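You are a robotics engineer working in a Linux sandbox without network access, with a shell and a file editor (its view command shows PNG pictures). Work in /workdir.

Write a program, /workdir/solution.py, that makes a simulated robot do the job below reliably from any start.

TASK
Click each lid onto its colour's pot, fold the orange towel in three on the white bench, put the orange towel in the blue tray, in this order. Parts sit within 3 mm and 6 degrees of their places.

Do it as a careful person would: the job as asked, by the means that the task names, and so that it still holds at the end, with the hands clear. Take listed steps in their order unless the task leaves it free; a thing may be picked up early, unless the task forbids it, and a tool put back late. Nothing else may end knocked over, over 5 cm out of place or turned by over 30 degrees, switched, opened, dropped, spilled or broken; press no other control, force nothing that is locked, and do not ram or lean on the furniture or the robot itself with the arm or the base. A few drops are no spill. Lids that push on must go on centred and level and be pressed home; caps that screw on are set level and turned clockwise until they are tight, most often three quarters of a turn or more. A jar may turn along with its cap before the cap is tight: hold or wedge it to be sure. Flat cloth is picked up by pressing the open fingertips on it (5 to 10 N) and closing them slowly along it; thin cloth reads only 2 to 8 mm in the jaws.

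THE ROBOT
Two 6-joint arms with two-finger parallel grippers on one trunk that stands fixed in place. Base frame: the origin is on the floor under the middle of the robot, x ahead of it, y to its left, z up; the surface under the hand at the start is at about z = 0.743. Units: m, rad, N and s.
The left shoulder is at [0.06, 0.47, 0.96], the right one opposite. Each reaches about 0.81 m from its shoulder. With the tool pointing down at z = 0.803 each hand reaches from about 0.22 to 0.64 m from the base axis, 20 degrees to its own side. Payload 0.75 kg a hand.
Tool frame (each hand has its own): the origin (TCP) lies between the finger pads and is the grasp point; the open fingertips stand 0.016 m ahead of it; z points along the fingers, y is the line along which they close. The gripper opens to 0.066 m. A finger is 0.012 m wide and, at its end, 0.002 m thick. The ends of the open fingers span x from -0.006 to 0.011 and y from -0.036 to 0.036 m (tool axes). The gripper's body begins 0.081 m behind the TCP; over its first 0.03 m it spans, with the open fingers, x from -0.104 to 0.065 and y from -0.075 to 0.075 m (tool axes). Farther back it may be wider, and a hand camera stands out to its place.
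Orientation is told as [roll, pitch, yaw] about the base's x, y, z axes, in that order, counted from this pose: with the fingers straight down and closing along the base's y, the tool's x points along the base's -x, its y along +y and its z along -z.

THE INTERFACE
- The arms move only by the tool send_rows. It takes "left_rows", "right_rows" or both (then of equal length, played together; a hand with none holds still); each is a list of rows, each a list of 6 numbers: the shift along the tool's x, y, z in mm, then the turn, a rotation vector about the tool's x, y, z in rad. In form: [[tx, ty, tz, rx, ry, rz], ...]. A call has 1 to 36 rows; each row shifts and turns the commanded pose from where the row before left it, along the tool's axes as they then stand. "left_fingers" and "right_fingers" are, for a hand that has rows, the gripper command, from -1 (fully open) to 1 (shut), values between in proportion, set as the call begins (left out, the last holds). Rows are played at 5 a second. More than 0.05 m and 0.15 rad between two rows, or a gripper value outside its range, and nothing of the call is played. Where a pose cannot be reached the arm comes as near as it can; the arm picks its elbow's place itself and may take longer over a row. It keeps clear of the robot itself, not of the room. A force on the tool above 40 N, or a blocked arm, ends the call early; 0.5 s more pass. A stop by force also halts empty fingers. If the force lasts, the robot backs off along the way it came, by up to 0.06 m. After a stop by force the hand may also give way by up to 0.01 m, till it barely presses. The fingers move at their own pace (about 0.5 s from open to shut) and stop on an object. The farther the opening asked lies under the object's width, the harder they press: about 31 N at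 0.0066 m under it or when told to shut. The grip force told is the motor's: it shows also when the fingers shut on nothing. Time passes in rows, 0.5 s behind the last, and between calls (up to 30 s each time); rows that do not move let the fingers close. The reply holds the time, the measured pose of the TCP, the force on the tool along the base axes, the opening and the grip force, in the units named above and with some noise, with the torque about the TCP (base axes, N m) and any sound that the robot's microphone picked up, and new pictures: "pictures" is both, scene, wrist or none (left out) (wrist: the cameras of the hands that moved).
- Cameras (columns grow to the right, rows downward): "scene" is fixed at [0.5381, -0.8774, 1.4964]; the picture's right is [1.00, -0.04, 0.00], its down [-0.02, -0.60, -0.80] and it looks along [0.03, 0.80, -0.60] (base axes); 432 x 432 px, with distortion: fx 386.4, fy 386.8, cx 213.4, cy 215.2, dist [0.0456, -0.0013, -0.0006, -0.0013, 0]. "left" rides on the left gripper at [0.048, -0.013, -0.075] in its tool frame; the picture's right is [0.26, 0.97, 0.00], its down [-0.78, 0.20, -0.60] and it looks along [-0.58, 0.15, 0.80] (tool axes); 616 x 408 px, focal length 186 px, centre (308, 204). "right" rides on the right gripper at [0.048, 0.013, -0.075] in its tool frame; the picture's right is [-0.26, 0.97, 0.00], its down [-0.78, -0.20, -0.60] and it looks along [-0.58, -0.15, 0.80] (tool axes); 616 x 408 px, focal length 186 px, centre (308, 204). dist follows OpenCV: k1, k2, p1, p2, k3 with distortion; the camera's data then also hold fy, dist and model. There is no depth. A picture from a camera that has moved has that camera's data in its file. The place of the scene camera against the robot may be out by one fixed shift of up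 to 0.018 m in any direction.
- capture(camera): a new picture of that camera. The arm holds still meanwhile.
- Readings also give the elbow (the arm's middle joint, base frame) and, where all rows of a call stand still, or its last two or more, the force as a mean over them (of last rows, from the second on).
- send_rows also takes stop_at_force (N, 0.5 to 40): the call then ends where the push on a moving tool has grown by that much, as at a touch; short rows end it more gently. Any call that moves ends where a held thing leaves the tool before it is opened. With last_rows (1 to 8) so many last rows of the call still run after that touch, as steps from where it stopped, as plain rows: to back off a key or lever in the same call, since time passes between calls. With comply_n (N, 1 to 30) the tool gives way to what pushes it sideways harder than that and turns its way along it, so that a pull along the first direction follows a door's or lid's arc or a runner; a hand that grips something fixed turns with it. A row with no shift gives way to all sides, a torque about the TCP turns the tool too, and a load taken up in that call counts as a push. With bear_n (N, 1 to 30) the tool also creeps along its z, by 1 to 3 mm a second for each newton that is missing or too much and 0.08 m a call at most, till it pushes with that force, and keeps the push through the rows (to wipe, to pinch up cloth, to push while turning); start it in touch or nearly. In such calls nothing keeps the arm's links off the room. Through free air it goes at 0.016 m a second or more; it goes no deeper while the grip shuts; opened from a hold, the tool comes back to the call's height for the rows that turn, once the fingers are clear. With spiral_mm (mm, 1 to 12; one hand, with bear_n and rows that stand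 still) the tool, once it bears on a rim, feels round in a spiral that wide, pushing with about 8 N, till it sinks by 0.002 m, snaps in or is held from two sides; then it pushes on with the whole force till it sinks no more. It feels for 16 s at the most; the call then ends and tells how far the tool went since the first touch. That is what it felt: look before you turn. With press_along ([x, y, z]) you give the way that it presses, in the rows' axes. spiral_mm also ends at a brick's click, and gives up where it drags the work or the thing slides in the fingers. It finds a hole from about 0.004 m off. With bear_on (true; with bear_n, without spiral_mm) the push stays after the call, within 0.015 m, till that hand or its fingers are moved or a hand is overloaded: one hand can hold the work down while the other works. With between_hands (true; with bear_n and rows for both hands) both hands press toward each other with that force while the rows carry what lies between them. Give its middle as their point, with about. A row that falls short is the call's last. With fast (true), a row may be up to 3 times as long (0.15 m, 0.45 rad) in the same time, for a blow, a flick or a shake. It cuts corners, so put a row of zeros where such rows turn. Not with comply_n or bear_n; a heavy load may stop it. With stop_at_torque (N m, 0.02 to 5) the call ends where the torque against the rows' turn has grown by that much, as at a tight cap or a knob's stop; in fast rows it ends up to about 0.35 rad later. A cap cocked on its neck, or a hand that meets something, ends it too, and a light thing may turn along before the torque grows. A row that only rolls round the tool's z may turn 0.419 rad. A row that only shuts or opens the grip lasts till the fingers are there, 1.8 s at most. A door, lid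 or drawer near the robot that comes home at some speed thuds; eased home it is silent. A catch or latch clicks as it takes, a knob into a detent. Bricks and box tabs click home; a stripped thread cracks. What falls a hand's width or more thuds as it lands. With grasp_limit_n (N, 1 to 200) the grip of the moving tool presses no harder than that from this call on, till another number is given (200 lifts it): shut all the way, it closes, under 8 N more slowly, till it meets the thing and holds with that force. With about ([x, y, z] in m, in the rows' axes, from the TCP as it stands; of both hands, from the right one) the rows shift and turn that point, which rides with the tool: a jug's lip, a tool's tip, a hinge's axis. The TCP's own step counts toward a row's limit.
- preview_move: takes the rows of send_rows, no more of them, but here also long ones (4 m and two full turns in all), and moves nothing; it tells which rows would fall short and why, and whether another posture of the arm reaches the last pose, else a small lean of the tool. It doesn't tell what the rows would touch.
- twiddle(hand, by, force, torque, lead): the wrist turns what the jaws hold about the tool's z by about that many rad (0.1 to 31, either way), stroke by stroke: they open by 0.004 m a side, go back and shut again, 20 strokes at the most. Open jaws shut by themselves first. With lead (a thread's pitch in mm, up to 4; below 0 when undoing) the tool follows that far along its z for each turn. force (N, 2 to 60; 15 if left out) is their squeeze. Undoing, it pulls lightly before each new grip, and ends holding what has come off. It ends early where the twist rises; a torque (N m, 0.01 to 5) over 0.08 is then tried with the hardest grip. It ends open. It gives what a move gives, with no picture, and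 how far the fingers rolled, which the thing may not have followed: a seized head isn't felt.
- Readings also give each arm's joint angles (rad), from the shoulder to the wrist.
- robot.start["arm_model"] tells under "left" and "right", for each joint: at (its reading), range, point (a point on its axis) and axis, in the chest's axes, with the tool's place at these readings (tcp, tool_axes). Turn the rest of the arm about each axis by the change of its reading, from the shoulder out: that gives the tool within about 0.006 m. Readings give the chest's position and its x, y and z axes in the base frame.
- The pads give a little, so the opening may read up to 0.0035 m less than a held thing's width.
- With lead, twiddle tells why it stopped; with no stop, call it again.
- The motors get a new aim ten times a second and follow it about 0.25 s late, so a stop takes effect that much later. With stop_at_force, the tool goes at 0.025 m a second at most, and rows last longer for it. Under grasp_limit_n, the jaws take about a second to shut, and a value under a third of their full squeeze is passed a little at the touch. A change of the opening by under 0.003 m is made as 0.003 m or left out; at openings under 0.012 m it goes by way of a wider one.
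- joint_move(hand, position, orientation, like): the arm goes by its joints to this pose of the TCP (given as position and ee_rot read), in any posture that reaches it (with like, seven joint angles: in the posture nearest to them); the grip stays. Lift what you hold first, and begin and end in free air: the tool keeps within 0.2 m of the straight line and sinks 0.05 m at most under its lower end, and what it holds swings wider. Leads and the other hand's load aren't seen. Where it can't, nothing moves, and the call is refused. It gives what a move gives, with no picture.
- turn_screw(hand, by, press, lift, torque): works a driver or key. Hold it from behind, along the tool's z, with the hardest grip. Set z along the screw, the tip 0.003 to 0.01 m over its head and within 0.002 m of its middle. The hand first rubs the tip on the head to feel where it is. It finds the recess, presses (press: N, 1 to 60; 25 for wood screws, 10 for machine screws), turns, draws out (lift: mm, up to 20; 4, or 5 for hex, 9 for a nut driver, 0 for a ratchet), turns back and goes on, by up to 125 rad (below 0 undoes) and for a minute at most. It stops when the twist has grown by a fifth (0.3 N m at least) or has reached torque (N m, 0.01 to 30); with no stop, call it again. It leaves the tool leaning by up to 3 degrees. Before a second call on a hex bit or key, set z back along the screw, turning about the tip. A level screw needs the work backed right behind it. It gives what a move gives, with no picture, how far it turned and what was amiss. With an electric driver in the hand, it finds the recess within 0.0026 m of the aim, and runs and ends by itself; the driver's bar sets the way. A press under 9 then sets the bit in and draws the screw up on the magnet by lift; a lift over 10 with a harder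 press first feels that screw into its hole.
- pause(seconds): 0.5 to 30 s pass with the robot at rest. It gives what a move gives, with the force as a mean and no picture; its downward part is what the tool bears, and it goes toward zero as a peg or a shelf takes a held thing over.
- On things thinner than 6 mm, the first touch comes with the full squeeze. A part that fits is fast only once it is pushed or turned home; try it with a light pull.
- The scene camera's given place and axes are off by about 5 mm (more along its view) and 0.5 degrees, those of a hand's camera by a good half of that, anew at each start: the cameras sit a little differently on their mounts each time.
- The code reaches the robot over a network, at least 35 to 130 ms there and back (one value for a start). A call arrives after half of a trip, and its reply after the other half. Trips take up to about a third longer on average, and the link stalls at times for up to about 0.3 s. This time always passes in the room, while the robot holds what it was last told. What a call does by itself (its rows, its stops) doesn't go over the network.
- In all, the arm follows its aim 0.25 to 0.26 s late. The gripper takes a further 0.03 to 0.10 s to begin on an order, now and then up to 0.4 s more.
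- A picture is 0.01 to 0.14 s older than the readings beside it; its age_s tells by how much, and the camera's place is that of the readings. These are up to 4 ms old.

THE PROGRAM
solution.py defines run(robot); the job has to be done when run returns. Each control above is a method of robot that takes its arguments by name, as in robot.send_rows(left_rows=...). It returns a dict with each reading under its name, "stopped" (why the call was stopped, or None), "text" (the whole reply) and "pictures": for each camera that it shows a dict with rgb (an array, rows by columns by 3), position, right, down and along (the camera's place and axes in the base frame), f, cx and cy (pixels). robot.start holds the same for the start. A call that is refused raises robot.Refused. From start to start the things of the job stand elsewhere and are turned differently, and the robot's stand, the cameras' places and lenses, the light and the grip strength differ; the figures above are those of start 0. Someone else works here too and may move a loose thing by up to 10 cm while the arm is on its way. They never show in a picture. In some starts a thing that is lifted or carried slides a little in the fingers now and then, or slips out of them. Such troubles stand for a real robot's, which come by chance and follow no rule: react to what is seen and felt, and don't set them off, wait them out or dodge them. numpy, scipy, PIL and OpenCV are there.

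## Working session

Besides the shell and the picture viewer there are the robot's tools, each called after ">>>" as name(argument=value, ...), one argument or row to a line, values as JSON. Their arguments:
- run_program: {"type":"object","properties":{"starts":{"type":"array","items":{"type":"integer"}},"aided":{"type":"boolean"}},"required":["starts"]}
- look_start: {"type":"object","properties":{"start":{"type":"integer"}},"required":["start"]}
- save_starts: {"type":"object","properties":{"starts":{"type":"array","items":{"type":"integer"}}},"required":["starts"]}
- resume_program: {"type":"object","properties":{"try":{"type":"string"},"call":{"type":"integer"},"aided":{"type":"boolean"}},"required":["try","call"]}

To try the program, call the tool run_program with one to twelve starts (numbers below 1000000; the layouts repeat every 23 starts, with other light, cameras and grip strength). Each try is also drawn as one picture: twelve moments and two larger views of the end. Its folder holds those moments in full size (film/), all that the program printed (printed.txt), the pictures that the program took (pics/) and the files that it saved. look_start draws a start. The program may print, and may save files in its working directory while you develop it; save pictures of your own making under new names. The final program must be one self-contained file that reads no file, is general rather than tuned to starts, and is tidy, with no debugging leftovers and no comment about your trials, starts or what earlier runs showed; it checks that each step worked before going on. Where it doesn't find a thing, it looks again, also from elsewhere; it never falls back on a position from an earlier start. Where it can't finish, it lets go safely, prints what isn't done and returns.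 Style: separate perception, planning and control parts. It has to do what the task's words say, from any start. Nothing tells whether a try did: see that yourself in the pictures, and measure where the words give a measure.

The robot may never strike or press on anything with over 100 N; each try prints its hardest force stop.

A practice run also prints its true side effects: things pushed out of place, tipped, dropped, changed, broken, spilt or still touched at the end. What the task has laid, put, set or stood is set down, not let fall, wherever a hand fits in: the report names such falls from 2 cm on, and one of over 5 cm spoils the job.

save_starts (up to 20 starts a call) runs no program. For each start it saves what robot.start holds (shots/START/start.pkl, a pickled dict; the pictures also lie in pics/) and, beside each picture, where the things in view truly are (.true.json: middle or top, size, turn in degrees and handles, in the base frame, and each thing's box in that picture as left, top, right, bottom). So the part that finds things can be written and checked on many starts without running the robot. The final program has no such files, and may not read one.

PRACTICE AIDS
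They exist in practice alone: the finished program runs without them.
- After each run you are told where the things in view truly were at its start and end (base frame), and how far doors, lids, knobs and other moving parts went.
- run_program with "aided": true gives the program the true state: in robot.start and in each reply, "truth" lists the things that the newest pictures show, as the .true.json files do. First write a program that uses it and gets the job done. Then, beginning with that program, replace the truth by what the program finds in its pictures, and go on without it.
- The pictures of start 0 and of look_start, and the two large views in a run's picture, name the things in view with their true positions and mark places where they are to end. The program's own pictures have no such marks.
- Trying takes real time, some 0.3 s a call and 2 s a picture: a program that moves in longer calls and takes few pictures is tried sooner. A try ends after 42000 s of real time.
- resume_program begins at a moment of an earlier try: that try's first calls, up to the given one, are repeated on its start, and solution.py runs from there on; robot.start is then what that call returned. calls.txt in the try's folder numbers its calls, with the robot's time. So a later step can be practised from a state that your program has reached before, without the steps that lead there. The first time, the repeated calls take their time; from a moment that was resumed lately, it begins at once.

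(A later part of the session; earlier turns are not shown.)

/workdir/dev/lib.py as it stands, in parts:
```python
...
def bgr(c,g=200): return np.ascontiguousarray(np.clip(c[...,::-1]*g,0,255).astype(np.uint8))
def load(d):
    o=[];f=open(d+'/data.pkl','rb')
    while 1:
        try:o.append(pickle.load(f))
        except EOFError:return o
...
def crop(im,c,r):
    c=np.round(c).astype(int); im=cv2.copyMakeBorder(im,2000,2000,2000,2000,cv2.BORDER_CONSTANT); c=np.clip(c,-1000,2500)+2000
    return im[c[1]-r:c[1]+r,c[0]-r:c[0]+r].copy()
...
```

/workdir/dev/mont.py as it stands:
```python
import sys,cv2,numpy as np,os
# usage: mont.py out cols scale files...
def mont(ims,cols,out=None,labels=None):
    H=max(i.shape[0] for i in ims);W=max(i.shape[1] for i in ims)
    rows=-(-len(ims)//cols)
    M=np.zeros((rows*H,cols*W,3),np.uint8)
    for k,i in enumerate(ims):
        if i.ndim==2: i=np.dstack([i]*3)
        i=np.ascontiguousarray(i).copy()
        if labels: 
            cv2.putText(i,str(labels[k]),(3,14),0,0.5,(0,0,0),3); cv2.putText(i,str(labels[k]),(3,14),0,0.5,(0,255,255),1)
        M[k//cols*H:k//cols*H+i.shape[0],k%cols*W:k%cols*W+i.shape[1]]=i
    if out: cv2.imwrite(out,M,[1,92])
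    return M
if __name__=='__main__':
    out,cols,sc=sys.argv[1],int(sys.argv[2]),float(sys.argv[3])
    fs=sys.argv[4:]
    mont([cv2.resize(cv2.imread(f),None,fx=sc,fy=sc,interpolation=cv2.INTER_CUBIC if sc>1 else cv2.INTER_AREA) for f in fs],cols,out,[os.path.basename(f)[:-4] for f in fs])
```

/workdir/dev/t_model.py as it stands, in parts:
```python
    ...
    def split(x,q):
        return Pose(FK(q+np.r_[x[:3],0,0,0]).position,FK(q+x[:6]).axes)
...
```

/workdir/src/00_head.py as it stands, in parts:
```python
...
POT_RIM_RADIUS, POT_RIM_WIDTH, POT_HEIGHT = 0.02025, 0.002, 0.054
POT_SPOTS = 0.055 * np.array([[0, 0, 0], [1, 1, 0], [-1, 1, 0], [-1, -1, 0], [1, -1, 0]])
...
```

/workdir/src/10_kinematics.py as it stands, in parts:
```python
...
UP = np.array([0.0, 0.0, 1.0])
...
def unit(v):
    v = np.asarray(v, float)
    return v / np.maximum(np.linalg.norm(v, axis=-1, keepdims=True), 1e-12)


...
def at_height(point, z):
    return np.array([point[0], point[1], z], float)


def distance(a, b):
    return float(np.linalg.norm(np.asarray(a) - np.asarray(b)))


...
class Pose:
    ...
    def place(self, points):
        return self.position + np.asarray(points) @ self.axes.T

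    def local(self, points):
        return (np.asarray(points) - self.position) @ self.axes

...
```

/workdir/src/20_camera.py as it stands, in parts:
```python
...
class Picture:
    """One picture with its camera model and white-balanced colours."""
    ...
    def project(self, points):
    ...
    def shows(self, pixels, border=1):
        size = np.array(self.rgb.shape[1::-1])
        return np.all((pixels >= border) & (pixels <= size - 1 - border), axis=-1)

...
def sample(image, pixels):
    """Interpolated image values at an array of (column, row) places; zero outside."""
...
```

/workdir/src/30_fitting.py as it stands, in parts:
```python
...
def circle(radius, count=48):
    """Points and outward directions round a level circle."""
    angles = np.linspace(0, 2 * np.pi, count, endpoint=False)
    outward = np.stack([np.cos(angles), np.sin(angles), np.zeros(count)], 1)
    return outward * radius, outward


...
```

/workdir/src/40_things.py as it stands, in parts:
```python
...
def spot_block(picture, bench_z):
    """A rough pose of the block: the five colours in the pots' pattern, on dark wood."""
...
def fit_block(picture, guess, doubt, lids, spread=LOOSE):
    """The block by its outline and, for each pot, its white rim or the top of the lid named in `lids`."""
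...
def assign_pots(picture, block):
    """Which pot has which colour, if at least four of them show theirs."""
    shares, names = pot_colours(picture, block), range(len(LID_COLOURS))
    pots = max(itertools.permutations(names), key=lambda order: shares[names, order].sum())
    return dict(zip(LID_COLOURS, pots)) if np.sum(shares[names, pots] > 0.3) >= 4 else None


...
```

View /workdir/view/a.jpg

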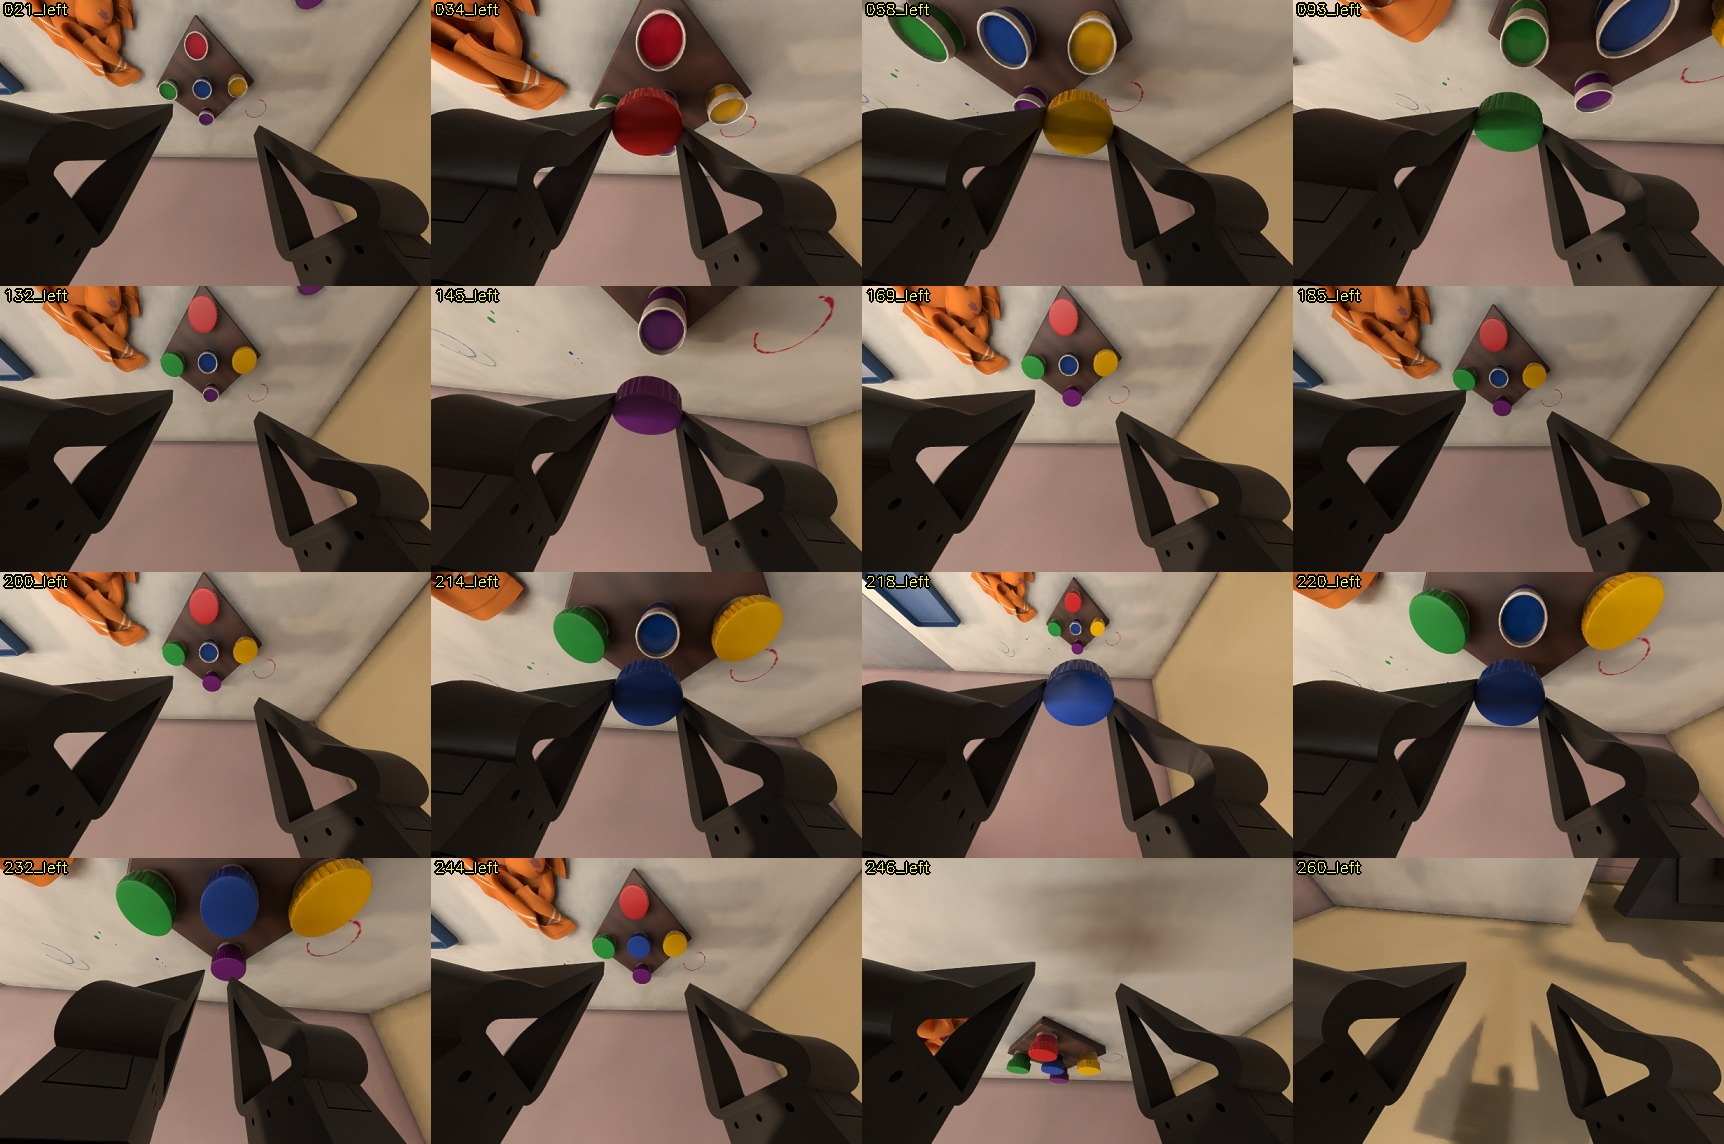

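```bash
cd /workdir/dev && cat ../src/60_control.py | sed -n 1,231p
```

```text
# ======================================================================================
# Control: the two soft arms
# ======================================================================================

LONGEST_ROW = 0.049


class Arm:
    """One arm: its readings, its last goal and command, and what has been learnt about its errors.

    The joints sag and stick, so a command has to lead the goal by an amount that depends on the posture and
    on the way each joint is turning. `errors` tell how the true pose differs from the read one.
    """

    SAG = np.array([0.0, 0.042, 0.028, 0.06, 0.06, 0.0])
    STICK = np.array([0.003, 0.0, 0.002, 0.002, 0.003, 0.002])
    STICK_UNDER_LOAD = np.array([0.0, 0.03, 0.027, 0.0, 0.0, 0.0])
    STIFFNESS = np.array([200.0, 265.0, 227.0, 25.0, 55.0, 25.0])

    def __init__(self, name, start):
        self.name = name
        self.kinematics = Kinematics(1 if name == "left" else -1, start["arm_model"][name], start["chest position"])
        self.errors = np.zeros(9)
        self.sense = np.zeros(6)
        self.trim = np.zeros(6)
        self.push = np.zeros(3)
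        self.asked, self.load = FULL_OPENING, None
        self.read(start)
        self.goal = self.pose
        self.command = Pose(*self.kinematics.forward(self.joints + 0.7 * self.lead(self.joints)))
        self.lens = mounted_picture(Picture(start["pictures"][name]), self.reading, self.opening)

    def read(self, reply):
        axes = Rotation.from_euler("xyz", reply[self.name + "_ee_rot"]).as_matrix() @ FINGERS_DOWN
        self.reading = Pose(np.array(reply[self.name + "_position"]), axes)
        self.wrist_flipped = reply[self.name + "_joint angles"][5] < 0
        self.force = np.array(reply.get(self.name + "_mean force", reply[self.name + "_force"]))
        self.opening = reply[self.name + "_opening"]

    @property
    def pose(self):
        """Where the tool truly is, as far as the calibration tells."""
        return self.kinematics.true_pose(self.reading, self.errors)

    @property
    def joints(self):
        return self.kinematics.inverse(*self.pose)

    @property
    def tip(self):
        return self.pose.place(FINGERTIP)

    @property
    def holds_lid(self):
        return self.asked < 0.042 < self.opening < 0.056

    @property
    def holds_cloth(self):
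        return self.asked < 0.0006 < self.opening < 0.02

    def recalibrate(self, errors):
        reading = self.kinematics.reading_at(self.kinematics.inverse(*self.goal), self.errors)
        self.goal, self.errors = self.kinematics.true_pose(reading, errors), errors

    def lead(self, joints):
        axes, points, tcp, tool = self.kinematics.frames(joints)
        lever = -np.cross(axes, points[3] + tool @ [0.02, 0, 0.07] - points)[:, 2]
        stick = self.sense * (self.STICK + self.STICK_UNDER_LOAD * np.abs(lever))
        press = np.cross(axes, tcp + tool @ FINGERTIP - points) @ self.push / self.STIFFNESS
        return stick - self.SAG * lever + press + self.trim

    def row_to(self, goal):
        """The row that takes the command on to where it holds the tool at the next goal."""
        joints = self.kinematics.inverse(*goal)
        self.sense = np.clip(self.sense + wrap(joints - self.kinematics.inverse(*self.goal)) / 0.0008, -1, 1)
        wanted = self.kinematics.reading_at(self.kinematics.within_reach(joints + self.lead(joints)), self.errors)
        command = self.command.toward(wanted, min(1.0, LONGEST_ROW / span(self.command, wanted)))
        step = self.command.relative(command)
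        self.goal, self.command = goal, command
        return [float(v) for v in np.r_[1000 * step.position, turn_vector(step.axes)]]

    def resync(self):
        """In free air, after the robot has shifted the command by itself: the command is what holds the arm here."""
        self.goal = self.pose
        self.command = self.kinematics.reading_at(self.joints + self.lead(self.joints), self.errors)

    def learn(self):
        """After a move through free air: a part of what each joint fell short is added to its lead."""
        short = wrap(self.kinematics.within_reach(self.kinematics.inverse(*self.goal)) - self.joints)
        if np.abs(short).max() > 0.04:
            self.resync()
        else:
            self.trim = np.clip(0.9 * self.trim + 0.45 * np.clip(short, -0.012, 0.012), -0.015, 0.015)
            self.sense = np.clip(self.sense + short * (self.STICK_UNDER_LOAD == 0) / 0.005, -1, 1)


class Rig:
    """Moves the arms along paths, works the fingers and takes calibrated pictures."""

    def __init__(self, robot):
        self.robot = robot
        self.left, self.right = Arm("left", robot.start), Arm("right", robot.start)
        self.arms = (self.left, self.right)
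        self.survey = Survey()
        for arm in self.arms:
            self.survey.add_arm(arm.name, arm.kinematics)
        self.scene_white, self.has_moved = None, False
        self.clicks, self.pops = 0, 0

    def other(self, arm):
        return self.right if arm is self.left else self.left

    def nearer(self, place):
        return min(self.arms, key=lambda arm: distance(arm.kinematics.shoulder[:2], place[:2]))

    def hear(self, reply):
        """Counts the sounds of lids that go home or come loose; gives the reply back."""
        self.clicks += reply["text"].count("snap")
        self.pops += reply["text"].count("pop")
        return reply

    def move(self, paths, speed=0.19, opening=None, rest=0, free=True, **options):
        """Takes each arm through its poses, all in step and easing in and out. False if it was stopped."""
        goals = timed_goals({arm: [arm.goal] + list(poses) for arm, poses in paths.items()}, speed)
        if opening is not None:
            for arm in paths:
                options[arm.name + "_fingers"], arm.asked = 1 - 2 * opening / FULL_OPENING, opening
        count = len(next(iter(goals.values())))
        for first in range(0, count + rest, 36):
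            steps = np.minimum(np.arange(first, min(first + 36, count + rest)), count - 1)
            rows = {arm.name + "_rows": [arm.row_to(poses[k]) for k in steps] for arm, poses in goals.items()}
            reply, self.has_moved = self.hear(self.robot.send_rows(**rows, **options)), True
            for arm in self.arms:
                arm.read(reply)
            if reply["stopped"]:
                for arm in paths:
                    arm.goal, arm.command = arm.pose, arm.reading
                return False
            if "out of reach" in reply["text"]:
                for arm in paths:
                    arm.resync()
                return False
        if free:
            for arm in paths:
                arm.learn()
        return True

    def go(self, arm, *poses, **options):
        return self.move({arm: poses}, **options)

    def settle(self, arm, goal, tolerance=0.001):
        """Comes down on a pose in free air by ever shorter steps, till the hand is in line with it."""
        sideways = unit(np.cross(UP, goal.position - arm.kinematics.shoulder))
        for height in (0.014, 0.005, 0.002, 0.001, 0.0, 0.0):
            self.go(arm, goal.raised(height))
            if height < 0.003 and abs((arm.pose.position - goal.position) @ sideways) < tolerance:
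                break

    def grip(self, arms, opening, rest=1, **options):
        return self.move({arm: [arm.goal] for arm in arms}, opening=opening, rest=rest, free=False, **options)

    def travel(self, goals, height=0.1, **options):
        """Takes hands to their goals by way of a height above the bench that clears all that lies there."""
        floor = self.survey.bench_z + height
        for arm in goals:
            if arm.wrist_flipped:
                self.recover(arm)
        return self.move({arm: swing(arm.kinematics, arm.goal, goal, floor) for arm, goal in goals.items()}, **options)

    def park(self, *arms):
        poses = {arm: parking_pose(self.survey, arm.kinematics) for arm in arms}
        away = {arm: pose for arm, pose in poses.items() if span(arm.goal, pose) > 0.04}
        if away and not self.travel(away):
            for arm in away:
                self.recover(arm)

    def recover(self, arm):
        """Takes an arm that is stuck, or whose wrist has gone through its straight posture, to its parking place."""
        self.go(arm, arm.pose.raised(max(self.survey.bench_z + 0.18 - arm.tip[2], 0)))
        tool = parking_pose(self.survey, arm.kinematics)
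        orientation = Rotation.from_matrix(tool.axes @ FINGERS_DOWN).as_euler("xyz")
        posture = np.insert(arm.kinematics.inverse(*tool), 2, 0)
        try:
            arm.read(self.robot.joint_move(hand=arm.name, position=tool.position.tolist(),
                                           orientation=orientation.tolist(), like=posture.tolist()))
        except self.robot.Refused:
            return
        arm.resync()

    def capture(self, camera, usual_white):
        return Picture(self.hear(self.robot.capture(camera=camera))["pictures"][camera], usual_white)

    def scene_picture(self):
        picture = self.capture("scene", self.scene_white)
        self.scene_white = picture.white if self.scene_white is None else self.scene_white
        told = Pose(picture.position, picture.axes)
        picture.camera = "scene"
        picture.mounting = lambda error: Pose(told.position + error[:3], turn(error[3:]) @ told.axes)
        self.survey.aim(picture)
        return picture

    def hand_picture(self, arm):
        picture = self.capture(arm.name, arm.lens.white)
        picture.camera, reading = arm.name, arm.reading
        picture.mounting = lambda errors: arm.kinematics.true_pose(reading, errors).carry(arm.lens)
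        self.survey.aim(picture)
        return picture.hiding(finger_mask(picture, arm.pose, arm.opening))

    def sight(self, name, picture, fit):
        """Hands a fit to the survey, and what it teaches about the joints to the arms."""
        if fit:
            self.survey.sight(name, picture, fit, loose=name != "bench")
            for arm in self.arms:
                arm.recalibrate(self.survey[arm.name])
        return fit


def timed_goals(paths, speed):
    """Samples paths with equally many poses at five goals a second, with a gentle start and end."""
    lengths = np.max([[span(a, b) for a, b in zip(poses, poses[1:])] for poses in paths.values()], axis=0)
    marks = np.r_[0, np.cumsum(lengths)]
    for count in itertools.count(1):
        k = np.arange(count)
        steps = np.minimum(np.minimum(0.015 * (k + 1), 0.003 * 2.6 ** np.minimum(k[::-1], 9)), speed / 5)
        if steps.sum() >= marks[-1]:
            break
    where = np.interp(np.cumsum(steps) / steps.sum() * marks[-1], marks, np.arange(len(marks)))
    legs = np.minimum(where.astype(int), len(lengths) - 1)
    return {arm: [poses[k].toward(poses[k + 1], w - k) for k, w in zip(legs, where)] for arm, poses in paths.items()}
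```

```bash
cd /workdir/dev && cat ../src/45_survey.py; cat ../src/30_fitting.py | sed -n 1,160p; cat trace.py
```

```text
# ======================================================================================
# Perception: what all sightings say together
# ======================================================================================

class Survey:
    """One Kalman filter over the bench's height, the places of the rigid things and the cameras' errors."""

    ARM_ERROR = np.array([0.025, 0.008, 0.008, 0.07, 0.05, 0.06, 0.012, 0.007, 0.006])
    SCENE_ERROR = np.array([0.012, 0.012, 0.012, 0.008, 0.008, 0.008])
    UNLIKELY, UNTRUE = 3.0, 6.0

    def __init__(self):
        self.slots, self.mean, self.covariance = {}, np.zeros(0), np.zeros((0, 0))
        self.assume("height", [NOMINAL_BENCH_Z], [0.01])
        self.assume("scene", np.zeros(6), self.SCENE_ERROR)

    def __contains__(self, name):
        return name in self.slots

    def __getitem__(self, name):
        return self.mean[self.slots[name]]

    @property
    def bench_z(self):
        return float(self["height"][0])

    def pose(self, name):
        return Pose(at_height(self[name], self.bench_z), turn_z(self[name][2]))

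    def assume(self, name, mean, spread):
        """Begins an entry afresh."""
        if name not in self:
            self.slots[name] = len(self.mean) + np.arange(len(mean))
            self.mean, self.covariance = np.r_[self.mean, mean], block_diag(self.covariance, np.eye(len(mean)))
        slots = self.slots[name]
        self.mean[slots] = mean
        self.covariance[slots] = self.covariance[:, slots] = 0
        self.covariance[slots, slots] = np.square(spread)

    def loosen(self, name, spread):
        self.covariance[self.slots[name], self.slots[name]] += np.square(spread)

    def update(self, names, misfit, noise):
        """Draws the named entries toward a misfit of zero, the less the more it surprises; gives that surprise."""
        slots = np.concatenate([self.slots[name] for name in names])
        miss = misfit(self.mean[slots])
        slope = np.zeros((len(miss), len(self.mean)))
        slope[:, slots] = derivative(misfit, self.mean[slots])
        weight = np.linalg.inv(slope @ self.covariance @ slope.T + noise)
        surprise = np.sqrt(miss @ weight @ miss)
        if surprise < self.UNTRUE:
            gain = self.covariance @ slope.T @ weight / max(1.0, surprise / self.UNLIKELY) ** 2
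            self.mean = self.mean - gain @ miss
            self.covariance = self.covariance - gain @ slope @ self.covariance
        return surprise

    def add_arm(self, name, kinematics):
        """An arm's joints are off by degrees, but such that its fingertips are off by millimetres only."""
        self.assume(name, np.zeros(9), self.ARM_ERROR)
        place = at_height(kinematics.shoulder + [0.45, 0, 0], NOMINAL_BENCH_Z + 0.05)
        slope = kinematics.jacobian(kinematics.inverse(place, FINGERS_DOWN))[:3]
        self.update([name], lambda errors: slope @ errors[:6] + errors[6:], np.eye(3) * 0.005 ** 2)

    def aim(self, picture):
        picture.position, picture.axes = picture.mounting(self[picture.camera])

    def sight(self, name, picture, fit, loose=True):
        """Takes in a thing's fitted pose. A loose thing may have been nudged, or moved right away; a fixed one
        that isn't seen where it should be casts doubt on the camera."""
        seen = Pose(picture.position, picture.axes).relative(fit)

        def misfit(values):
            pose = picture.mounting(values[4:]).carry(seen)
            return np.r_[pose.position - at_height(values, values[3]), turn_vector(pose.axes @ turn_z(-values[2]))]

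        place = np.r_[fit.position[:2], heading(fit.axes[:, 0])]
        noise = 4 * fit.covariance + np.diag(np.square([0.0012] * 3 + [0.005] * 3))
        names = [name, "height", picture.camera]
        if name in self and loose:
            self.loosen(name, [0.003, 0.003, 0.015])
        surprise = self.update(names, misfit, noise) if name in self else np.inf
        if name not in self or loose and surprise > self.UNTRUE:
            self.assume(name, place, [0.1, 0.1, 0.5])
            self.update(names, misfit, noise)
        elif not loose and surprise > self.UNLIKELY:
            self.loosen(picture.camera, 0.4 * (self.SCENE_ERROR if picture.camera == "scene" else self.ARM_ERROR))
        self.aim(picture)
        fit.position, fit.axes = Pose(picture.position, picture.axes).carry(seen)


def derivative(function, values, step=1e-5):
    here = function(values)
    return np.column_stack([(function(values + step * e) - here) / step for e in np.eye(len(values))])


# ======================================================================================
# Perception: fitting known outlines to a picture
# ======================================================================================

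LOOSE = [0.04, 0.04, 0.03, 0.08, 0.08, 0.08]
LEVEL = [0.04, 0.04, 0.004, 0.007, 0.007, 0.1]
PERCHED = [0.01, 0.01, 0.004, 0.15, 0.15, 0.001]
IN_HAND = [0.004, 0.004, 0.004, 0.05, 0.05, 0.001]


@dataclass
class Contour:
    """Points on an outline in the thing's own frame, and the detector that finds them in a picture."""
    points: np.ndarray
    tangents: np.ndarray
    outward: np.ndarray
    detect: Callable

    def part(self, chosen):
        return Contour(self.points[chosen], self.tangents[chosen], self.outward[chosen], self.detect)


@dataclass
class Fit(Pose):
    """A fitted pose, its covariance, and for each contour how many of its points were confirmed."""
    covariance: np.ndarray = None
    support: np.ndarray = None


def peak_of(response, steps):
    """For each row, the place and height of its highest inner peak."""
    inner = response[:, 1:-1]
    peaks = np.where((inner >= response[:, :-2]) & (inner >= response[:, 2:]), inner, 0)
    rows, k = np.arange(len(response)), peaks.argmax(1)
    before, top, after = response[rows, k], response[rows, k + 1], response[rows, k + 2]
    between = np.clip(0.5 * (after - before) / np.maximum(2 * top - before - after, 1e-9), -0.5, 0.5)
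    return steps[k + 1] + between * (steps[1] - steps[0]), peaks[rows, k]


def step_detector(picture, channel, least, hidden=None):
    """Finds where a channel falls off most steeply outward, and there the place where the two colours mix evenly."""
    smooth = cv2.GaussianBlur(np.asarray(channel, np.float32), (0, 0), 0.8)
    clear = 1 - (picture.hidden if hidden is None else np.maximum(picture.hidden, hidden))

    def detect(pixels, normals, reach, _):
        steps = np.arange(-reach, reach + 0.01, 0.5)
        line = pixels[:, None] + normals[:, None] * steps[:, None]
        fall = sample(smooth, line - 1.5 * normals[:, None]) - sample(smooth, line + 1.5 * normals[:, None])
        offsets, strength = peak_of(fall, steps)
        edges = pixels + normals * offsets[:, None]
        profile = sample(picture.colour, edges[:, None] + normals[:, None] * np.linspace(-2.25, 2.25, 10)[:, None])
        profile = profile - profile[:, -1:]
        inside = np.sum(profile * profile[:, :1], -1) / (np.sum(profile[:, :1] ** 2, -1) + 1e-6)
        offsets = offsets + np.clip(0.5 * np.clip(inside, 0, 1).sum(1) - 2.5, -1, 1)
        return offsets, (strength > least) & (sample(clear, edges) > 0.99)
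    return detect


def ridge_detector(channel, hidden, width, least):
    """Finds the middle of a bright line of the given width in metres."""
    smooth = cv2.GaussianBlur(np.asarray(channel, np.float32), (0, 0), 0.7)

    def detect(pixels, normals, reach, pixels_per_metre):
        steps = np.arange(-reach, reach + 0.01, 0.5)
        line = pixels[:, None] + normals[:, None] * steps[:, None]
        side = (normals * np.maximum(width * pixels_per_metre, 2.0)[:, None])[:, None]
        middle = (sample(smooth, line - side / 4) + sample(smooth, line) + sample(smooth, line + side / 4)) / 3
        rise = middle - np.maximum(sample(smooth, line - side), sample(smooth, line + side))
        offsets, strength = peak_of(middle * (ndimage.maximum_filter1d(rise, 3) > least), steps)
        return offsets, (strength > 0) & (sample(1 - hidden, pixels + normals * offsets[:, None]) > 0.99)
    return detect


def in_runs(detector, length):
    """The same detector without the stray finds that don't belong to a smooth run of so many points."""
    def detect(*search):
        offsets, found = detector(*search)
        smooth = np.r_[False, np.abs(np.diff(offsets, 2)) < 3, False] & ndimage.binary_erosion(found)
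        return offsets, ndimage.binary_dilation(ndimage.binary_opening(smooth, np.ones(length - 2)))
    return detect


def match_contour(picture, contour, pose, reach):
    """Edge pixels found near a contour, their normals, and which of them count."""
    points = pose.place(contour.points)
    pixels = picture.project(points)
    tangents = picture.project(points + 1e-4 * contour.tangents @ pose.axes.T) - pixels
    normals = unit(tangents[:, ::-1] * [1, -1])
    scale = np.sum((picture.project(points + 1e-4 * contour.outward @ pose.axes.T) - pixels) * normals, 1) / 1e-4
    normals *= np.sign(scale)[:, None]
    offsets, found = contour.detect(pixels, normals, reach, np.abs(scale))
    edges = pixels + normals * offsets[:, None]
    return edges, normals, found & picture.shows(edges, 5)


def search_reaches(picture, guess, doubt):
    """Search ranges in pixels that narrow from the guess's uncertainty in metres to the edge's own blur."""
    return np.geomspace(np.clip(doubt * picture.focal[0] / distance(guess.position, picture.position), 5, 45), 2.5, 7)


def fit_outline(picture, shape, guess, spread, reaches, least_support):
    """Moves a rigid shape from a guessed pose onto the edges in a picture; None if too few edges agree.

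    `shape` gives the contours as seen from a viewpoint in the thing's frame, `spread` is the guess's
    uncertainty (three shifts, three turns) and `reaches` are the search ranges of the rounds in pixels.
    """
    pose = Fit(guess.position.copy(), guess.axes.copy())
    prior = np.diag(1 / np.square(spread))
    for reach in reaches:
        contours = [contour for contour in shape(pose.local(picture.position)) if len(contour.points)]
        edges, normals, found = map(np.concatenate, zip(*[match_contour(picture, c, pose, reach) for c in contours]))
        model = np.concatenate([c.points for c in contours])
        scale = max(reach / 5, 0.6)
        for _ in range(4):
            points = pose.place(model)
            pixels = picture.project(points)
            miss = np.sum((pixels - edges) * normals, 1)
            slope = np.stack([np.sum((picture.project(points + 1e-5 * e) - pixels) * normals, 1) / 1e-5
                              for e in np.eye(3)], 1)
            jacobian = np.hstack([slope, np.cross(points - pose.position, slope)])
            weighted = jacobian.T * (found / (1 + (miss / scale) ** 2) / (2 * scale) ** 2)
            strayed = np.r_[pose.position - guess.position, turn_vector(pose.axes @ guess.axes.T)]
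            pose.covariance = np.linalg.inv(weighted @ jacobian + prior)
            change = -pose.covariance @ (weighted @ miss + prior @ strayed)
            pose.position, pose.axes = pose.position + change[:3], turn(change[3:]) @ pose.axes
    confirmed = np.split(found & (np.abs(miss) < 1.5), np.cumsum([len(c.points) for c in contours])[:-1])
    pose.support = np.array([part.sum() for part in confirmed])
    return pose if pose.support.sum() >= max(least_support, 0.5 * picture.sees(points).sum()) else None


def circle(radius, count=48):
    """Points and outward directions round a level circle."""
    angles = np.linspace(0, 2 * np.pi, count, endpoint=False)
    outward = np.stack([np.cos(angles), np.sin(angles), np.zeros(count)], 1)
    return outward * radius, outward


def ring(centre, radius, detect):
    points, outward = circle(radius)
    return Contour(centre + points, np.cross(UP, outward), outward, detect)


def rectangle(half, count=24, corner=0.02):
    """Points and outward directions along the sides of a level rectangle, without its corners."""
    points, outward = [], []
    for normal in ([1, 0, 0], [0, 1, 0], [-1, 0, 0], [0, -1, 0]):
        along = np.cross(UP, normal) * (at_height(half, 0) - corner)
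        points.append(at_height(half, 0) * normal + np.linspace(-1, 1, count)[:, None] * along)
        outward.append(np.tile(np.array(normal, float), (count, 1)))
    return np.concatenate(points), np.concatenate(outward)


def prism_contour(base, height, viewpoint, detect, foot_inset=0.0):
    """The silhouette of an upright prism: its foot where a wall faces the viewer, else its top."""
    points, outward = base
    faces_away = np.sum((viewpoint - points - UP * height) * (outward * height - UP * foot_inset), 1) < 0
    return Contour(points + np.where(faces_away[:, None], UP * height, -foot_inset * outward), np.cross(UP, outward),
                   outward, detect)


# ---- development only ----
import pickle
np.set_printoptions(suppress=True,precision=4,linewidth=200)
class Tap:
    "records calls; TAP.say writes to log.txt"
    def __init__(s,robot):
        s.r=robot; s.start=robot.start; s.Refused=robot.Refused; s.last=robot.start; s.n=0; s.f=open('log.txt','w'); s.data=[]; s.t=0; s.pk=open('data.pkl','wb')
        globals()['TAP']=s
    def __getattr__(s,k):
        def call(**kw):
            r=getattr(s.r,k)(**kw); s.n+=1; s.last=r; s.t=r.get('time',s.t)
            if r['stopped']: s.say('STOPPED',r['stopped'])
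            for l in r['text'].split('\n'):
                if not l.startswith(('left_','right_','time','chest','left joints','right joints','taken','stopped','stops so far')): s.say('TEXT',l[:200])
            return r
        return call
    def say(s,*a): print('#%d %.0fs'%(s.n,s.t),*a,file=s.f,flush=True)
    def keep(s,**kw): pickle.dump(dict(kw,n=s.n),s.pk); s.pk.flush()
    def T(s,n):
        o={}
        for t in s.last.get('truth',[]):
            if t['name']==n:o.update(t)
        return o
def picdata(P): return dict(rgb=P.rgb.astype(np.uint8),position=P.position,right=P.axes[:,0],down=P.axes[:,1],along=P.axes[:,2],f=P.focal[0],fy=P.focal[1],cx=P.centre[0]+.5,cy=P.centre[1]+.5,dist=P.dist,white=P.white,hidden=np.packbits(P.hidden>0))
_hp=Rig.hand_picture;_sp=Rig.scene_picture
def hp(s,arm):
    P=_hp(s,arm); TAP.keep(kind='pic',cam=arm.name,pic=picdata(P),joints=arm.joints,pose=tuple(arm.pose),opening=arm.opening,truth=TAP.last.get('truth')); return P
def sp(s):
    P=_sp(s); TAP.keep(kind='pic',cam='scene',pic=picdata(P),truth=TAP.last.get('truth')); return P
Rig.hand_picture=hp;Rig.scene_picture=sp
def brief(x):
    if isinstance(x,Fit): return 'Fit%s %s %s'%(x.position.round(4),np.degrees(turn_vector(x.axes)).round(1),x.support)
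    if isinstance(x,Pose): return 'Pose%s'%x.position.round(3)
    if isinstance(x,Arm): return x.name
    if isinstance(x,Picture): return 'pic:'+str(x.camera)
    if isinstance(x,np.ndarray): return str(x.round(3).tolist()) if x.size<13 else 'arr%s'%(x.shape,)
    if isinstance(x,(float,np.floating)): return '%.3f'%x
    if isinstance(x,(list,tuple)): return '('+', '.join(map(brief,x[:8]))+')'
    if isinstance(x,dict): return '{'+', '.join(brief(k)+':'+brief(v) for k,v in x.items())+'}'
    if hasattr(x,'__dataclass_fields__'): return type(x).__name__+brief(list(vars(x).values()))
    return str(x)[:40]
def spy(owner,*names,pre=True):
    for n in names:
        f=globals()[n] if owner is None else getattr(owner,n)
        def g(*a,_f=f,_n=n,**k):
            if pre: TAP.say('>',_n,*[brief(x) for x in a[(owner is not None):]])
            r=_f(*a,**k)
            if r is not None or not pre: TAP.say('<',_n,brief(r))
            return r
        if owner is None: globals()[n]=g
        else: setattr(owner,n,g)
import os
START=int(os.getcwd().split('start')[-1].split('_')[0]) if 'start' in os.getcwd() else 0
def _plain(v):
    if isinstance(v,Picture): return ('Picture',{k:x for k,x in vars(v).items() if k!='mounting'})
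    return ('Pose',v.position,v.axes) if isinstance(v,Pose) else v
def _rich(v):
    if isinstance(v,tuple) and v[0]=='Pose': return Pose(*v[1:])
    if isinstance(v,tuple) and v[0]=='Picture':
        p=Picture.__new__(Picture);vars(p).update(v[1]);return p
    return v
def checkpoint(rig,tag):
    st=dict(survey=vars(rig.survey),white=rig.scene_white,arms=[{k:_plain(v) for k,v in vars(a).items() if k!='kinematics'} for a in rig.arms],start={k:v for k,v in TAP.start.items() if k!='pictures'})
    pickle.dump(st,open('state%d.pkl'%TAP.n,'wb'));TAP.say('CHECKPOINT',tag)
def restore(robot,path):
    st=pickle.load(open(path,'rb'));robot.start=st['start'];robot.n=int(path.split('state')[-1][:-4]);rig=Rig(robot);vars(rig.survey).update(st['survey']);rig.scene_white=st['white']
    for a,d in zip(rig.arms,st['arms']): vars(a).update({k:_rich(v) for k,v in d.items()})
    return rig
```

```bash
cd /workdir/dev && cat > t_353.py <<'E'
from lib import *
d='/workdir/runs/060_start353/pics/'
def P_(n,white=None):
    j=json.load(open(d+n+'.json'));j['rgb']=cv2.imread(d+n+'.png')[...,::-1];return Picture(j,white)
w=P_('000_left').white
def share(picture, block, pot):
    rings = [circle(radius, 24)[0] for radius in POT_RIM_RADIUS + np.linspace(-0.0015, 0.0015, 5)]
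    centre = at_height(POT_SPOTS[pot], POT_HEIGHT)
    rim, inside = (sample(picture.colour, picture.project(block.place(centre + points))).min(-1)
                   for points in (np.array(rings), circle(0.015, 24)[0]))
    return np.mean(rim.max(0) > inside + 0.15)
ims=[]
for n,on in (('021_left',''),('132_left','red yellow green'),('169_left','red yellow green purple'),('185_left','red yellow green purple'),('200_left','red yellow green purple'),('218_left','red yellow green purple'),('244_left','red yellow green purple blue'),('244_left','red green purple blue'),('265_left','red green purple blue')):
    P=P_(n,w);g=spot_block(P,.739);pots=g and assign_pots(P,g)
    f=pots and fit_block(P,g,.012,{pots[k]:k for k in on.split()})
    print(n,f and f.support,f and {k:round(share(P,f,v),2) for k,v in pots.items()},f and distance(f.position,P.position))
    if f:
        k=6;im=cv2.resize(bgr(P.colour),None,fx=k,fy=k,interpolation=cv2.INTER_CUBIC)
        for s in POT_SPOTS:
            for p in (P.project(f.place(at_height(s,POT_HEIGHT)+circle(POT_RIM_RADIUS+.0015,24)[0]))+.5)*k-.5: cv2.circle(im,tuple(p.round().astype(int).tolist()),2,(0,0,0),-1)
        ims.append(cv2.resize(crop(im,P.project(f.place(UP*.05))*k-[0,60],480),(400,400),interpolation=cv2.INTER_AREA))
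mont(ims,3,'/workdir/view/a.jpg')
E
python t_353.py
```

```text
021_left [48 43 48 31 20 72] {'red': np.float64(1.0), 'yellow': np.float64(1.0), 'green': np.float64(1.0), 'blue': np.float64(1.0), 'purple': np.float64(1.0)} 0.36230732224802614
132_left [48 24 28 26 24 57] {'red': np.float64(0.0), 'yellow': np.float64(0.0), 'green': np.float64(0.0), 'blue': np.float64(1.0), 'purple': np.float64(1.0)} 0.36368033543867206
169_left [48 25 28 27 26 57] {'red': np.float64(0.0), 'yellow': np.float64(0.0), 'green': np.float64(0.0), 'blue': np.float64(1.0), 'purple': np.float64(0.0)} 0.3602743974640037
185_left [48 26 23 24 26 59] {'red': np.float64(0.0), 'yellow': np.float64(0.0), 'green': np.float64(0.0), 'blue': np.float64(1.0), 'purple': np.float64(0.0)} 0.358160382856029
200_left [48 26 22 26 26 58] {'red': np.float64(0.0), 'yellow': np.float64(0.0), 'green': np.float64(0.0), 'blue': np.float64(1.0), 'purple': np.float64(0.0)} 0.36278110444733624
218_left [48 26 26 25 25 63] {'red': np.float64(0.0), 'yellow': np.float64(0.62), 'green': np.float64(0.04), 'blue': np.float64(1.0), 'purple': np.float64(0.0)} 0.6062065258215453
244_left [27 26 25 26 26 61] {'red': np.float64(0.0), 'yellow': np.float64(0.0), 'green': np.float64(0.0), 'blue': np.float64(0.0), 'purple': np.float64(0.04)} 0.3561601377580682
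244_left [27  0 25 26 26 61] {'red': np.float64(0.0), 'yellow': np.float64(0.0), 'green': np.float64(0.0), 'blue': np.float64(0.0), 'purple': np.float64(0.04)} 0.35626180983023426
265_left [27  0 24 25 26 56] {'red': np.float64(0.0), 'yellow': np.float64(0.0), 'green': np.float64(0.0), 'blue': np.float64(0.0), 'purple': np.float64(0.04)} 0.36012728764050184
```

```bash
cd /workdir/dev && cat > t_rim.py <<'E'
from lib import *
from multiprocessing import Pool
cv2.setNumThreads(1)
def P_(f,white=None):
    j=json.load(open(f[:-3]+'json'));j['rgb']=cv2.imread(f)[...,::-1];return Picture(j,white)
def share(picture, block, pot):
    rings = [circle(radius, 24)[0] for radius in POT_RIM_RADIUS + np.linspace(-0.0015, 0.0015, 5)]
    centre = at_height(POT_SPOTS[pot], POT_HEIGHT)
    rim, inside = (sample(picture.colour, picture.project(block.place(centre + points))).min(-1)
                   for points in (np.array(rings), circle(0.015, 24)[0]))
    near=circle(1,24)[1]@unit(at_height(block.local(picture.position)-centre,0))>0.2
    b=rim.max(0) > inside + 0.15
    return np.mean(b),np.mean(b[near]),np.median((rim.max(0)-inside)[near])
def one(d):
    w=P_(d+'/pics/000_left.png').white;o=[]
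    for f in sorted(glob.glob(d+'/pics/*_left.png'),key=lambda p:int(os.path.basename(p).split('_')[0]))[1:60]:
        j=json.load(open(f[:-3]+'json'))
        if j['position'][2]<.98: continue
        P=P_(f,w);g=spot_block(P,.74)
        if not g or not P.shows(P.project(g.position+circle(.11,24)[0])).all(): continue
        pots=assign_pots(P,g)
        if not pots: continue
        F=[x for x in (fit_block(P,g,.012,l) for l in ({},{v:k for k,v in pots.items()})) if x]
        if not F: continue
        x=max(F,key=lambda x:x.support.sum())
        for k,v in pots.items(): o.append((f[14:],k,distance(x.position,P.position),*share(P,x,v)))
    return o
if __name__=='__main__':
    with Pool(2) as p: R=sum(p.map(one,sorted(glob.glob('/workdir/runs/049_start*')+glob.glob('/workdir/runs/054_start*')+glob.glob('/workdir/runs/060_start*'))),[])
    A=np.array([r[2:] for r in R]);print(len(R),np.histogram(A[:,0],np.arange(.2,.9,.1))[0])
    for c in (1,2): print(np.histogram(A[:,c],np.linspace(0,1,11))[0])
    print(np.histogram(A[:,3],np.arange(-.1,.7,.05))[0])
    for r in R:
        if .3<r[3]<.8 or .2<r[4]<.8: print(r[0],r[1],np.round(r[2:],2))
E
time python t_rim.py
```

```text
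1740 [  0 500 255 300 300 330]
[1079   49   48   22   15   30   15   15   21  446]
[1138   54   18   10    7   28   14    5    8  458]
[  1 120 731 327  53  28  23  23  32  26  35  38  48  73  61]
049_start325/pics/003_left.png red [0.48 0.62 0.64 0.36]
049_start325/pics/009_left.png red [0.48 0.62 0.64 0.35]
049_start325/pics/237_left.png yellow [0.78 0.58 0.09 0.1 ]
049_start326/pics/003_left.png purple [0.55 0.5  0.45 0.13]
049_start326/pics/009_left.png purple [0.55 0.5  0.45 0.07]
049_start326/pics/214_left.png yellow [0.36 0.29 0.64 0.16]
049_start326/pics/224_left.png yellow [0.32 0.25 0.5  0.15]
049_start326/pics/411_left.png yellow [0.77 0.5  0.18 0.04]
049_start327/pics/192_left.png yellow [0.77 0.38 0.   0.01]
049_start327/pics/253_left.png yellow [0.78 0.38 0.   0.02]
049_start328/pics/013_left.png yellow [0.32 0.58 0.8  0.58]
049_start329/pics/256_left.png yellow [0.76 0.58 0.09 0.04]
049_start329/pics/256_left.png green [0.76 0.42 0.   0.01]
049_start329/pics/272_left.png yellow [0.68 0.38 0.   0.07]
049_start329/pics/272_left.png green [0.68 0.33 0.   0.01]
049_start330/pics/447_left.png yellow [0.71 0.38 0.   0.09]
049_start331/pics/189_left.png yellow [0.36 0.29 0.7  0.18]
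049_start331/pics/193_left.png yellow [0.58 0.12 0.3  0.09]
049_start331/pics/210_left.png yellow [0.7  0.42 0.7  0.17]
049_start331/pics/230_left.png yellow [0.74 0.42 0.4  0.12]
049_start332/pics/003_left.png purple [0.46 0.54 0.5  0.16]
049_start332/pics/011_left.png purple [0.46 0.67 0.6  0.17]
049_start332/pics/206_left.png yellow [0.73 0.62 0.2  0.03]
049_start332/pics/224_left.png yellow [ 0.74  0.58  0.2  -0.  ]
049_start332/pics/244_left.png yellow [ 0.72  0.58  0.1  -0.  ]
049_start334/pics/003_left.png red [0.44 0.88 0.73 0.23]
049_start334/pics/009_left.png red [0.44 0.88 0.73 0.2 ]
049_start335/pics/003_left.png yellow [0.45 0.83 0.6  0.22]
049_start335/pics/009_left.png yellow [0.45 0.88 0.7  0.23]
049_start335/pics/212_left.png yellow [0.72 0.54 0.09 0.05]
049_start335/pics/232_left.png yellow [0.71 0.46 0.09 0.04]
049_start335/pics/334_left.png yellow [0.66 0.54 0.1  0.02]
049_start335/pics/354_left.png yellow [0.68 0.58 0.   0.05]
049_start335/pics/373_left.png yellow [0.56 0.46 0.   0.03]
049_start335/pics/392_left.png yellow [0.58 0.5  0.   0.03]
049_start336/pics/003_left.png purple [0.45 0.54 0.55 0.26]
049_start336/pics/009_left.png purple [0.45 0.54 0.55 0.24]
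049_start336/pics/204_left.png yellow [0.74 0.54 0.1  0.07]
049_start336/pics/224_left.png yellow [0.75 0.42 0.18 0.05]
049_start336/pics/243_left.png yellow [0.75 0.42 0.09 0.03]
054_start337/pics/238_left.png yellow [0.76 0.46 0.09 0.11]
054_start337/pics/258_left.png yellow [0.76 0.42 0.   0.1 ]
054_start337/pics/275_left.png yellow [0.76 0.42 0.   0.09]
054_start337/pics/312_left.png yellow [0.74 0.38 0.   0.09]
054_start338/pics/139_left.png yellow [0.32 0.25 0.36 0.13]
054_start338/pics/175_left.png yellow [0.32 0.17 0.36 0.13]
054_start338/pics/191_left.png yellow [0.32 0.29 0.6  0.17]
054_start338/pics/226_left.png yellow [0.32 0.33 0.55 0.15]
054_start338/pics/268_left.png yellow [0.73 0.17 0.3  0.01]
054_start340/pics/003_left.png green [0.45 0.5  0.45 0.07]
054_start340/pics/009_left.png green [0.45 0.5  0.5  0.23]
054_start341/pics/003_left.png yellow [0.52 0.79 0.55 0.21]
054_start341/pics/009_left.png yellow [0.52 0.83 0.64 0.18]
054_start341/pics/022_left.png yellow [0.67 0.75 0.45 0.13]
054_start341/pics/181_left.png yellow [0.35 0.12 0.27 0.12]
054_start341/pics/197_left.png yellow [0.32 0.12 0.3  0.11]
054_start341/pics/255_left.png yellow [0.79 0.58 0.09 0.05]
054_start341/pics/373_left.png yellow [0.7  0.5  0.   0.04]
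054_start341/pics/391_left.png yellow [0.8  0.46 0.1  0.02]
054_start342/pics/003_left.png red [0.48 0.58 0.6  0.3 ]
054_start342/pics/003_left.png yellow [0.48 0.33 0.36 0.03]
054_start342/pics/009_left.png red [0.48 0.58 0.6  0.38]
054_start342/pics/009_left.png yellow [0.48 0.33 0.36 0.04]
054_start342/pics/301_left.png yellow [0.54 0.38 0.   0.07]
054_start342/pics/303_left.png yellow [0.56 0.33 0.   0.08]
054_start342/pics/309_left.png yellow [0.55 0.33 0.   0.09]
054_start342/pics/311_left.png yellow [0.61 0.62 0.27 0.11]
054_start343/pics/017_left.png yellow [0.32 0.79 0.73 0.26]
054_start345/pics/257_left.png yellow [0.75 0.38 0.1  0.1 ]
054_start346/pics/626_left.png yellow [0.75 0.33 0.   0.07]
054_start347/pics/014_left.png red [0.32 0.79 0.7  0.35]
054_start347/pics/014_left.png yellow [0.32 0.75 0.55 0.29]
054_start348/pics/003_left.png red [0.48 0.71 0.73 0.16]
054_start348/pics/009_left.png red [0.48 0.62 0.55 0.16]
054_start348/pics/251_left.png yellow [0.83 0.33 0.1  0.08]
054_start348/pics/471_left.png red [0.74 0.42 0.   0.02]
060_start349/pics/004_left.png red [0.55 0.83 0.64 0.17]
060_start349/pics/004_left.png yellow [0.55 0.62 0.5  0.15]
060_start349/pics/004_left.png blue [0.55 0.67 0.8  0.18]
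060_start349/pics/004_left.png purple [0.55 0.38 0.36 0.12]
060_start349/pics/007_left.png yellow [0.74 0.71 0.36 0.11]
060_start349/pics/016_left.png red [0.55 0.88 0.73 0.2 ]
060_start349/pics/016_left.png yellow [0.55 0.75 0.5  0.17]
060_start349/pics/016_left.png blue [0.55 0.62 0.8  0.18]
060_start349/pics/016_left.png purple [0.55 0.58 0.64 0.17]
060_start350/pics/199_left.png yellow [0.36 0.17 0.36 0.12]
060_start350/pics/464_left.png yellow [0.67 0.12 0.3  0.12]
060_start351/pics/021_left.png yellow [0.32 0.67 0.6  0.31]
060_start352/pics/007_left.png yellow [0.67 0.79 0.8  0.18]
060_start352/pics/007_left.png blue [0.67 0.79 0.64 0.21]
060_start352/pics/007_left.png purple [0.67 0.83 0.64 0.2 ]
060_start352/pics/552_left.png yellow [0.56 0.38 0.09 0.04]
060_start352/pics/567_left.png yellow [0.64 0.54 0.   0.04]
060_start353/pics/218_left.png yellow [0.61 0.71 0.6  0.17]
060_start353/pics/251_left.png yellow [0.59 0.58 0.9  0.19]
060_start353/pics/255_left.png yellow [0.52 0.42 0.1  0.12]
060_start353/pics/257_left.png yellow [0.43 0.17 0.4  0.14]
060_start353/pics/270_left.png yellow [0.59 0.58 0.7  0.17]
060_start353/pics/274_left.png yellow [0.52 0.33 0.   0.11]
060_start353/pics/276_left.png yellow [0.43 0.29 0.6  0.17]
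060_start353/pics/289_left.png yellow [0.59 0.5  0.5  0.14]
060_start354/pics/020_left.png green [0.32 0.71 0.91 0.74]
060_start354/pics/240_left.png yellow [0.68 0.33 0.18 0.11]
060_start354/pics/510_left.png yellow [0.73 0.42 0.2  0.1 ]
060_start356/pics/004_left.png red [0.47 0.79 0.9  0.33]
060_start356/pics/016_left.png red [0.47 0.58 0.6  0.3 ]
060_start357/pics/021_left.png yellow [0.32 0.67 0.5  0.18]
060_start358/pics/189_left.png yellow [0.36 0.21 0.5  0.15]
060_start358/pics/224_left.png yellow [0.36 0.29 0.6  0.19]
060_start358/pics/228_left.png yellow [0.55 0.33 0.36 0.13]
060_start358/pics/244_left.png yellow [0.69 0.75 0.6  0.15]
060_start358/pics/264_left.png yellow [0.73 0.67 0.5  0.14]
060_start358/pics/297_left.png yellow [0.49 0.17 0.4  0.13]
060_start358/pics/343_left.png yellow [0.69 0.62 0.36 0.12]
060_start358/pics/362_left.png yellow [0.77 0.71 0.3  0.13]
060_start358/pics/380_left.png yellow [0.55 0.38 0.36 0.14]
060_start359/pics/004_left.png purple [0.45 0.54 0.55 0.27]
060_start359/pics/016_left.png purple [0.45 0.67 0.64 0.45]
060_start359/pics/221_left.png yellow [0.76 0.62 0.18 0.04]
060_start359/pics/241_left.png yellow [0.75 0.38 0.18 0.01]
060_start360/pics/234_left.png yellow [0.74 0.42 0.3  0.11]
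060_start360/pics/252_left.png yellow [0.74 0.5  0.5  0.15]
real	2m55.323s
user	5m20.163s
sys	0m7.692s
```

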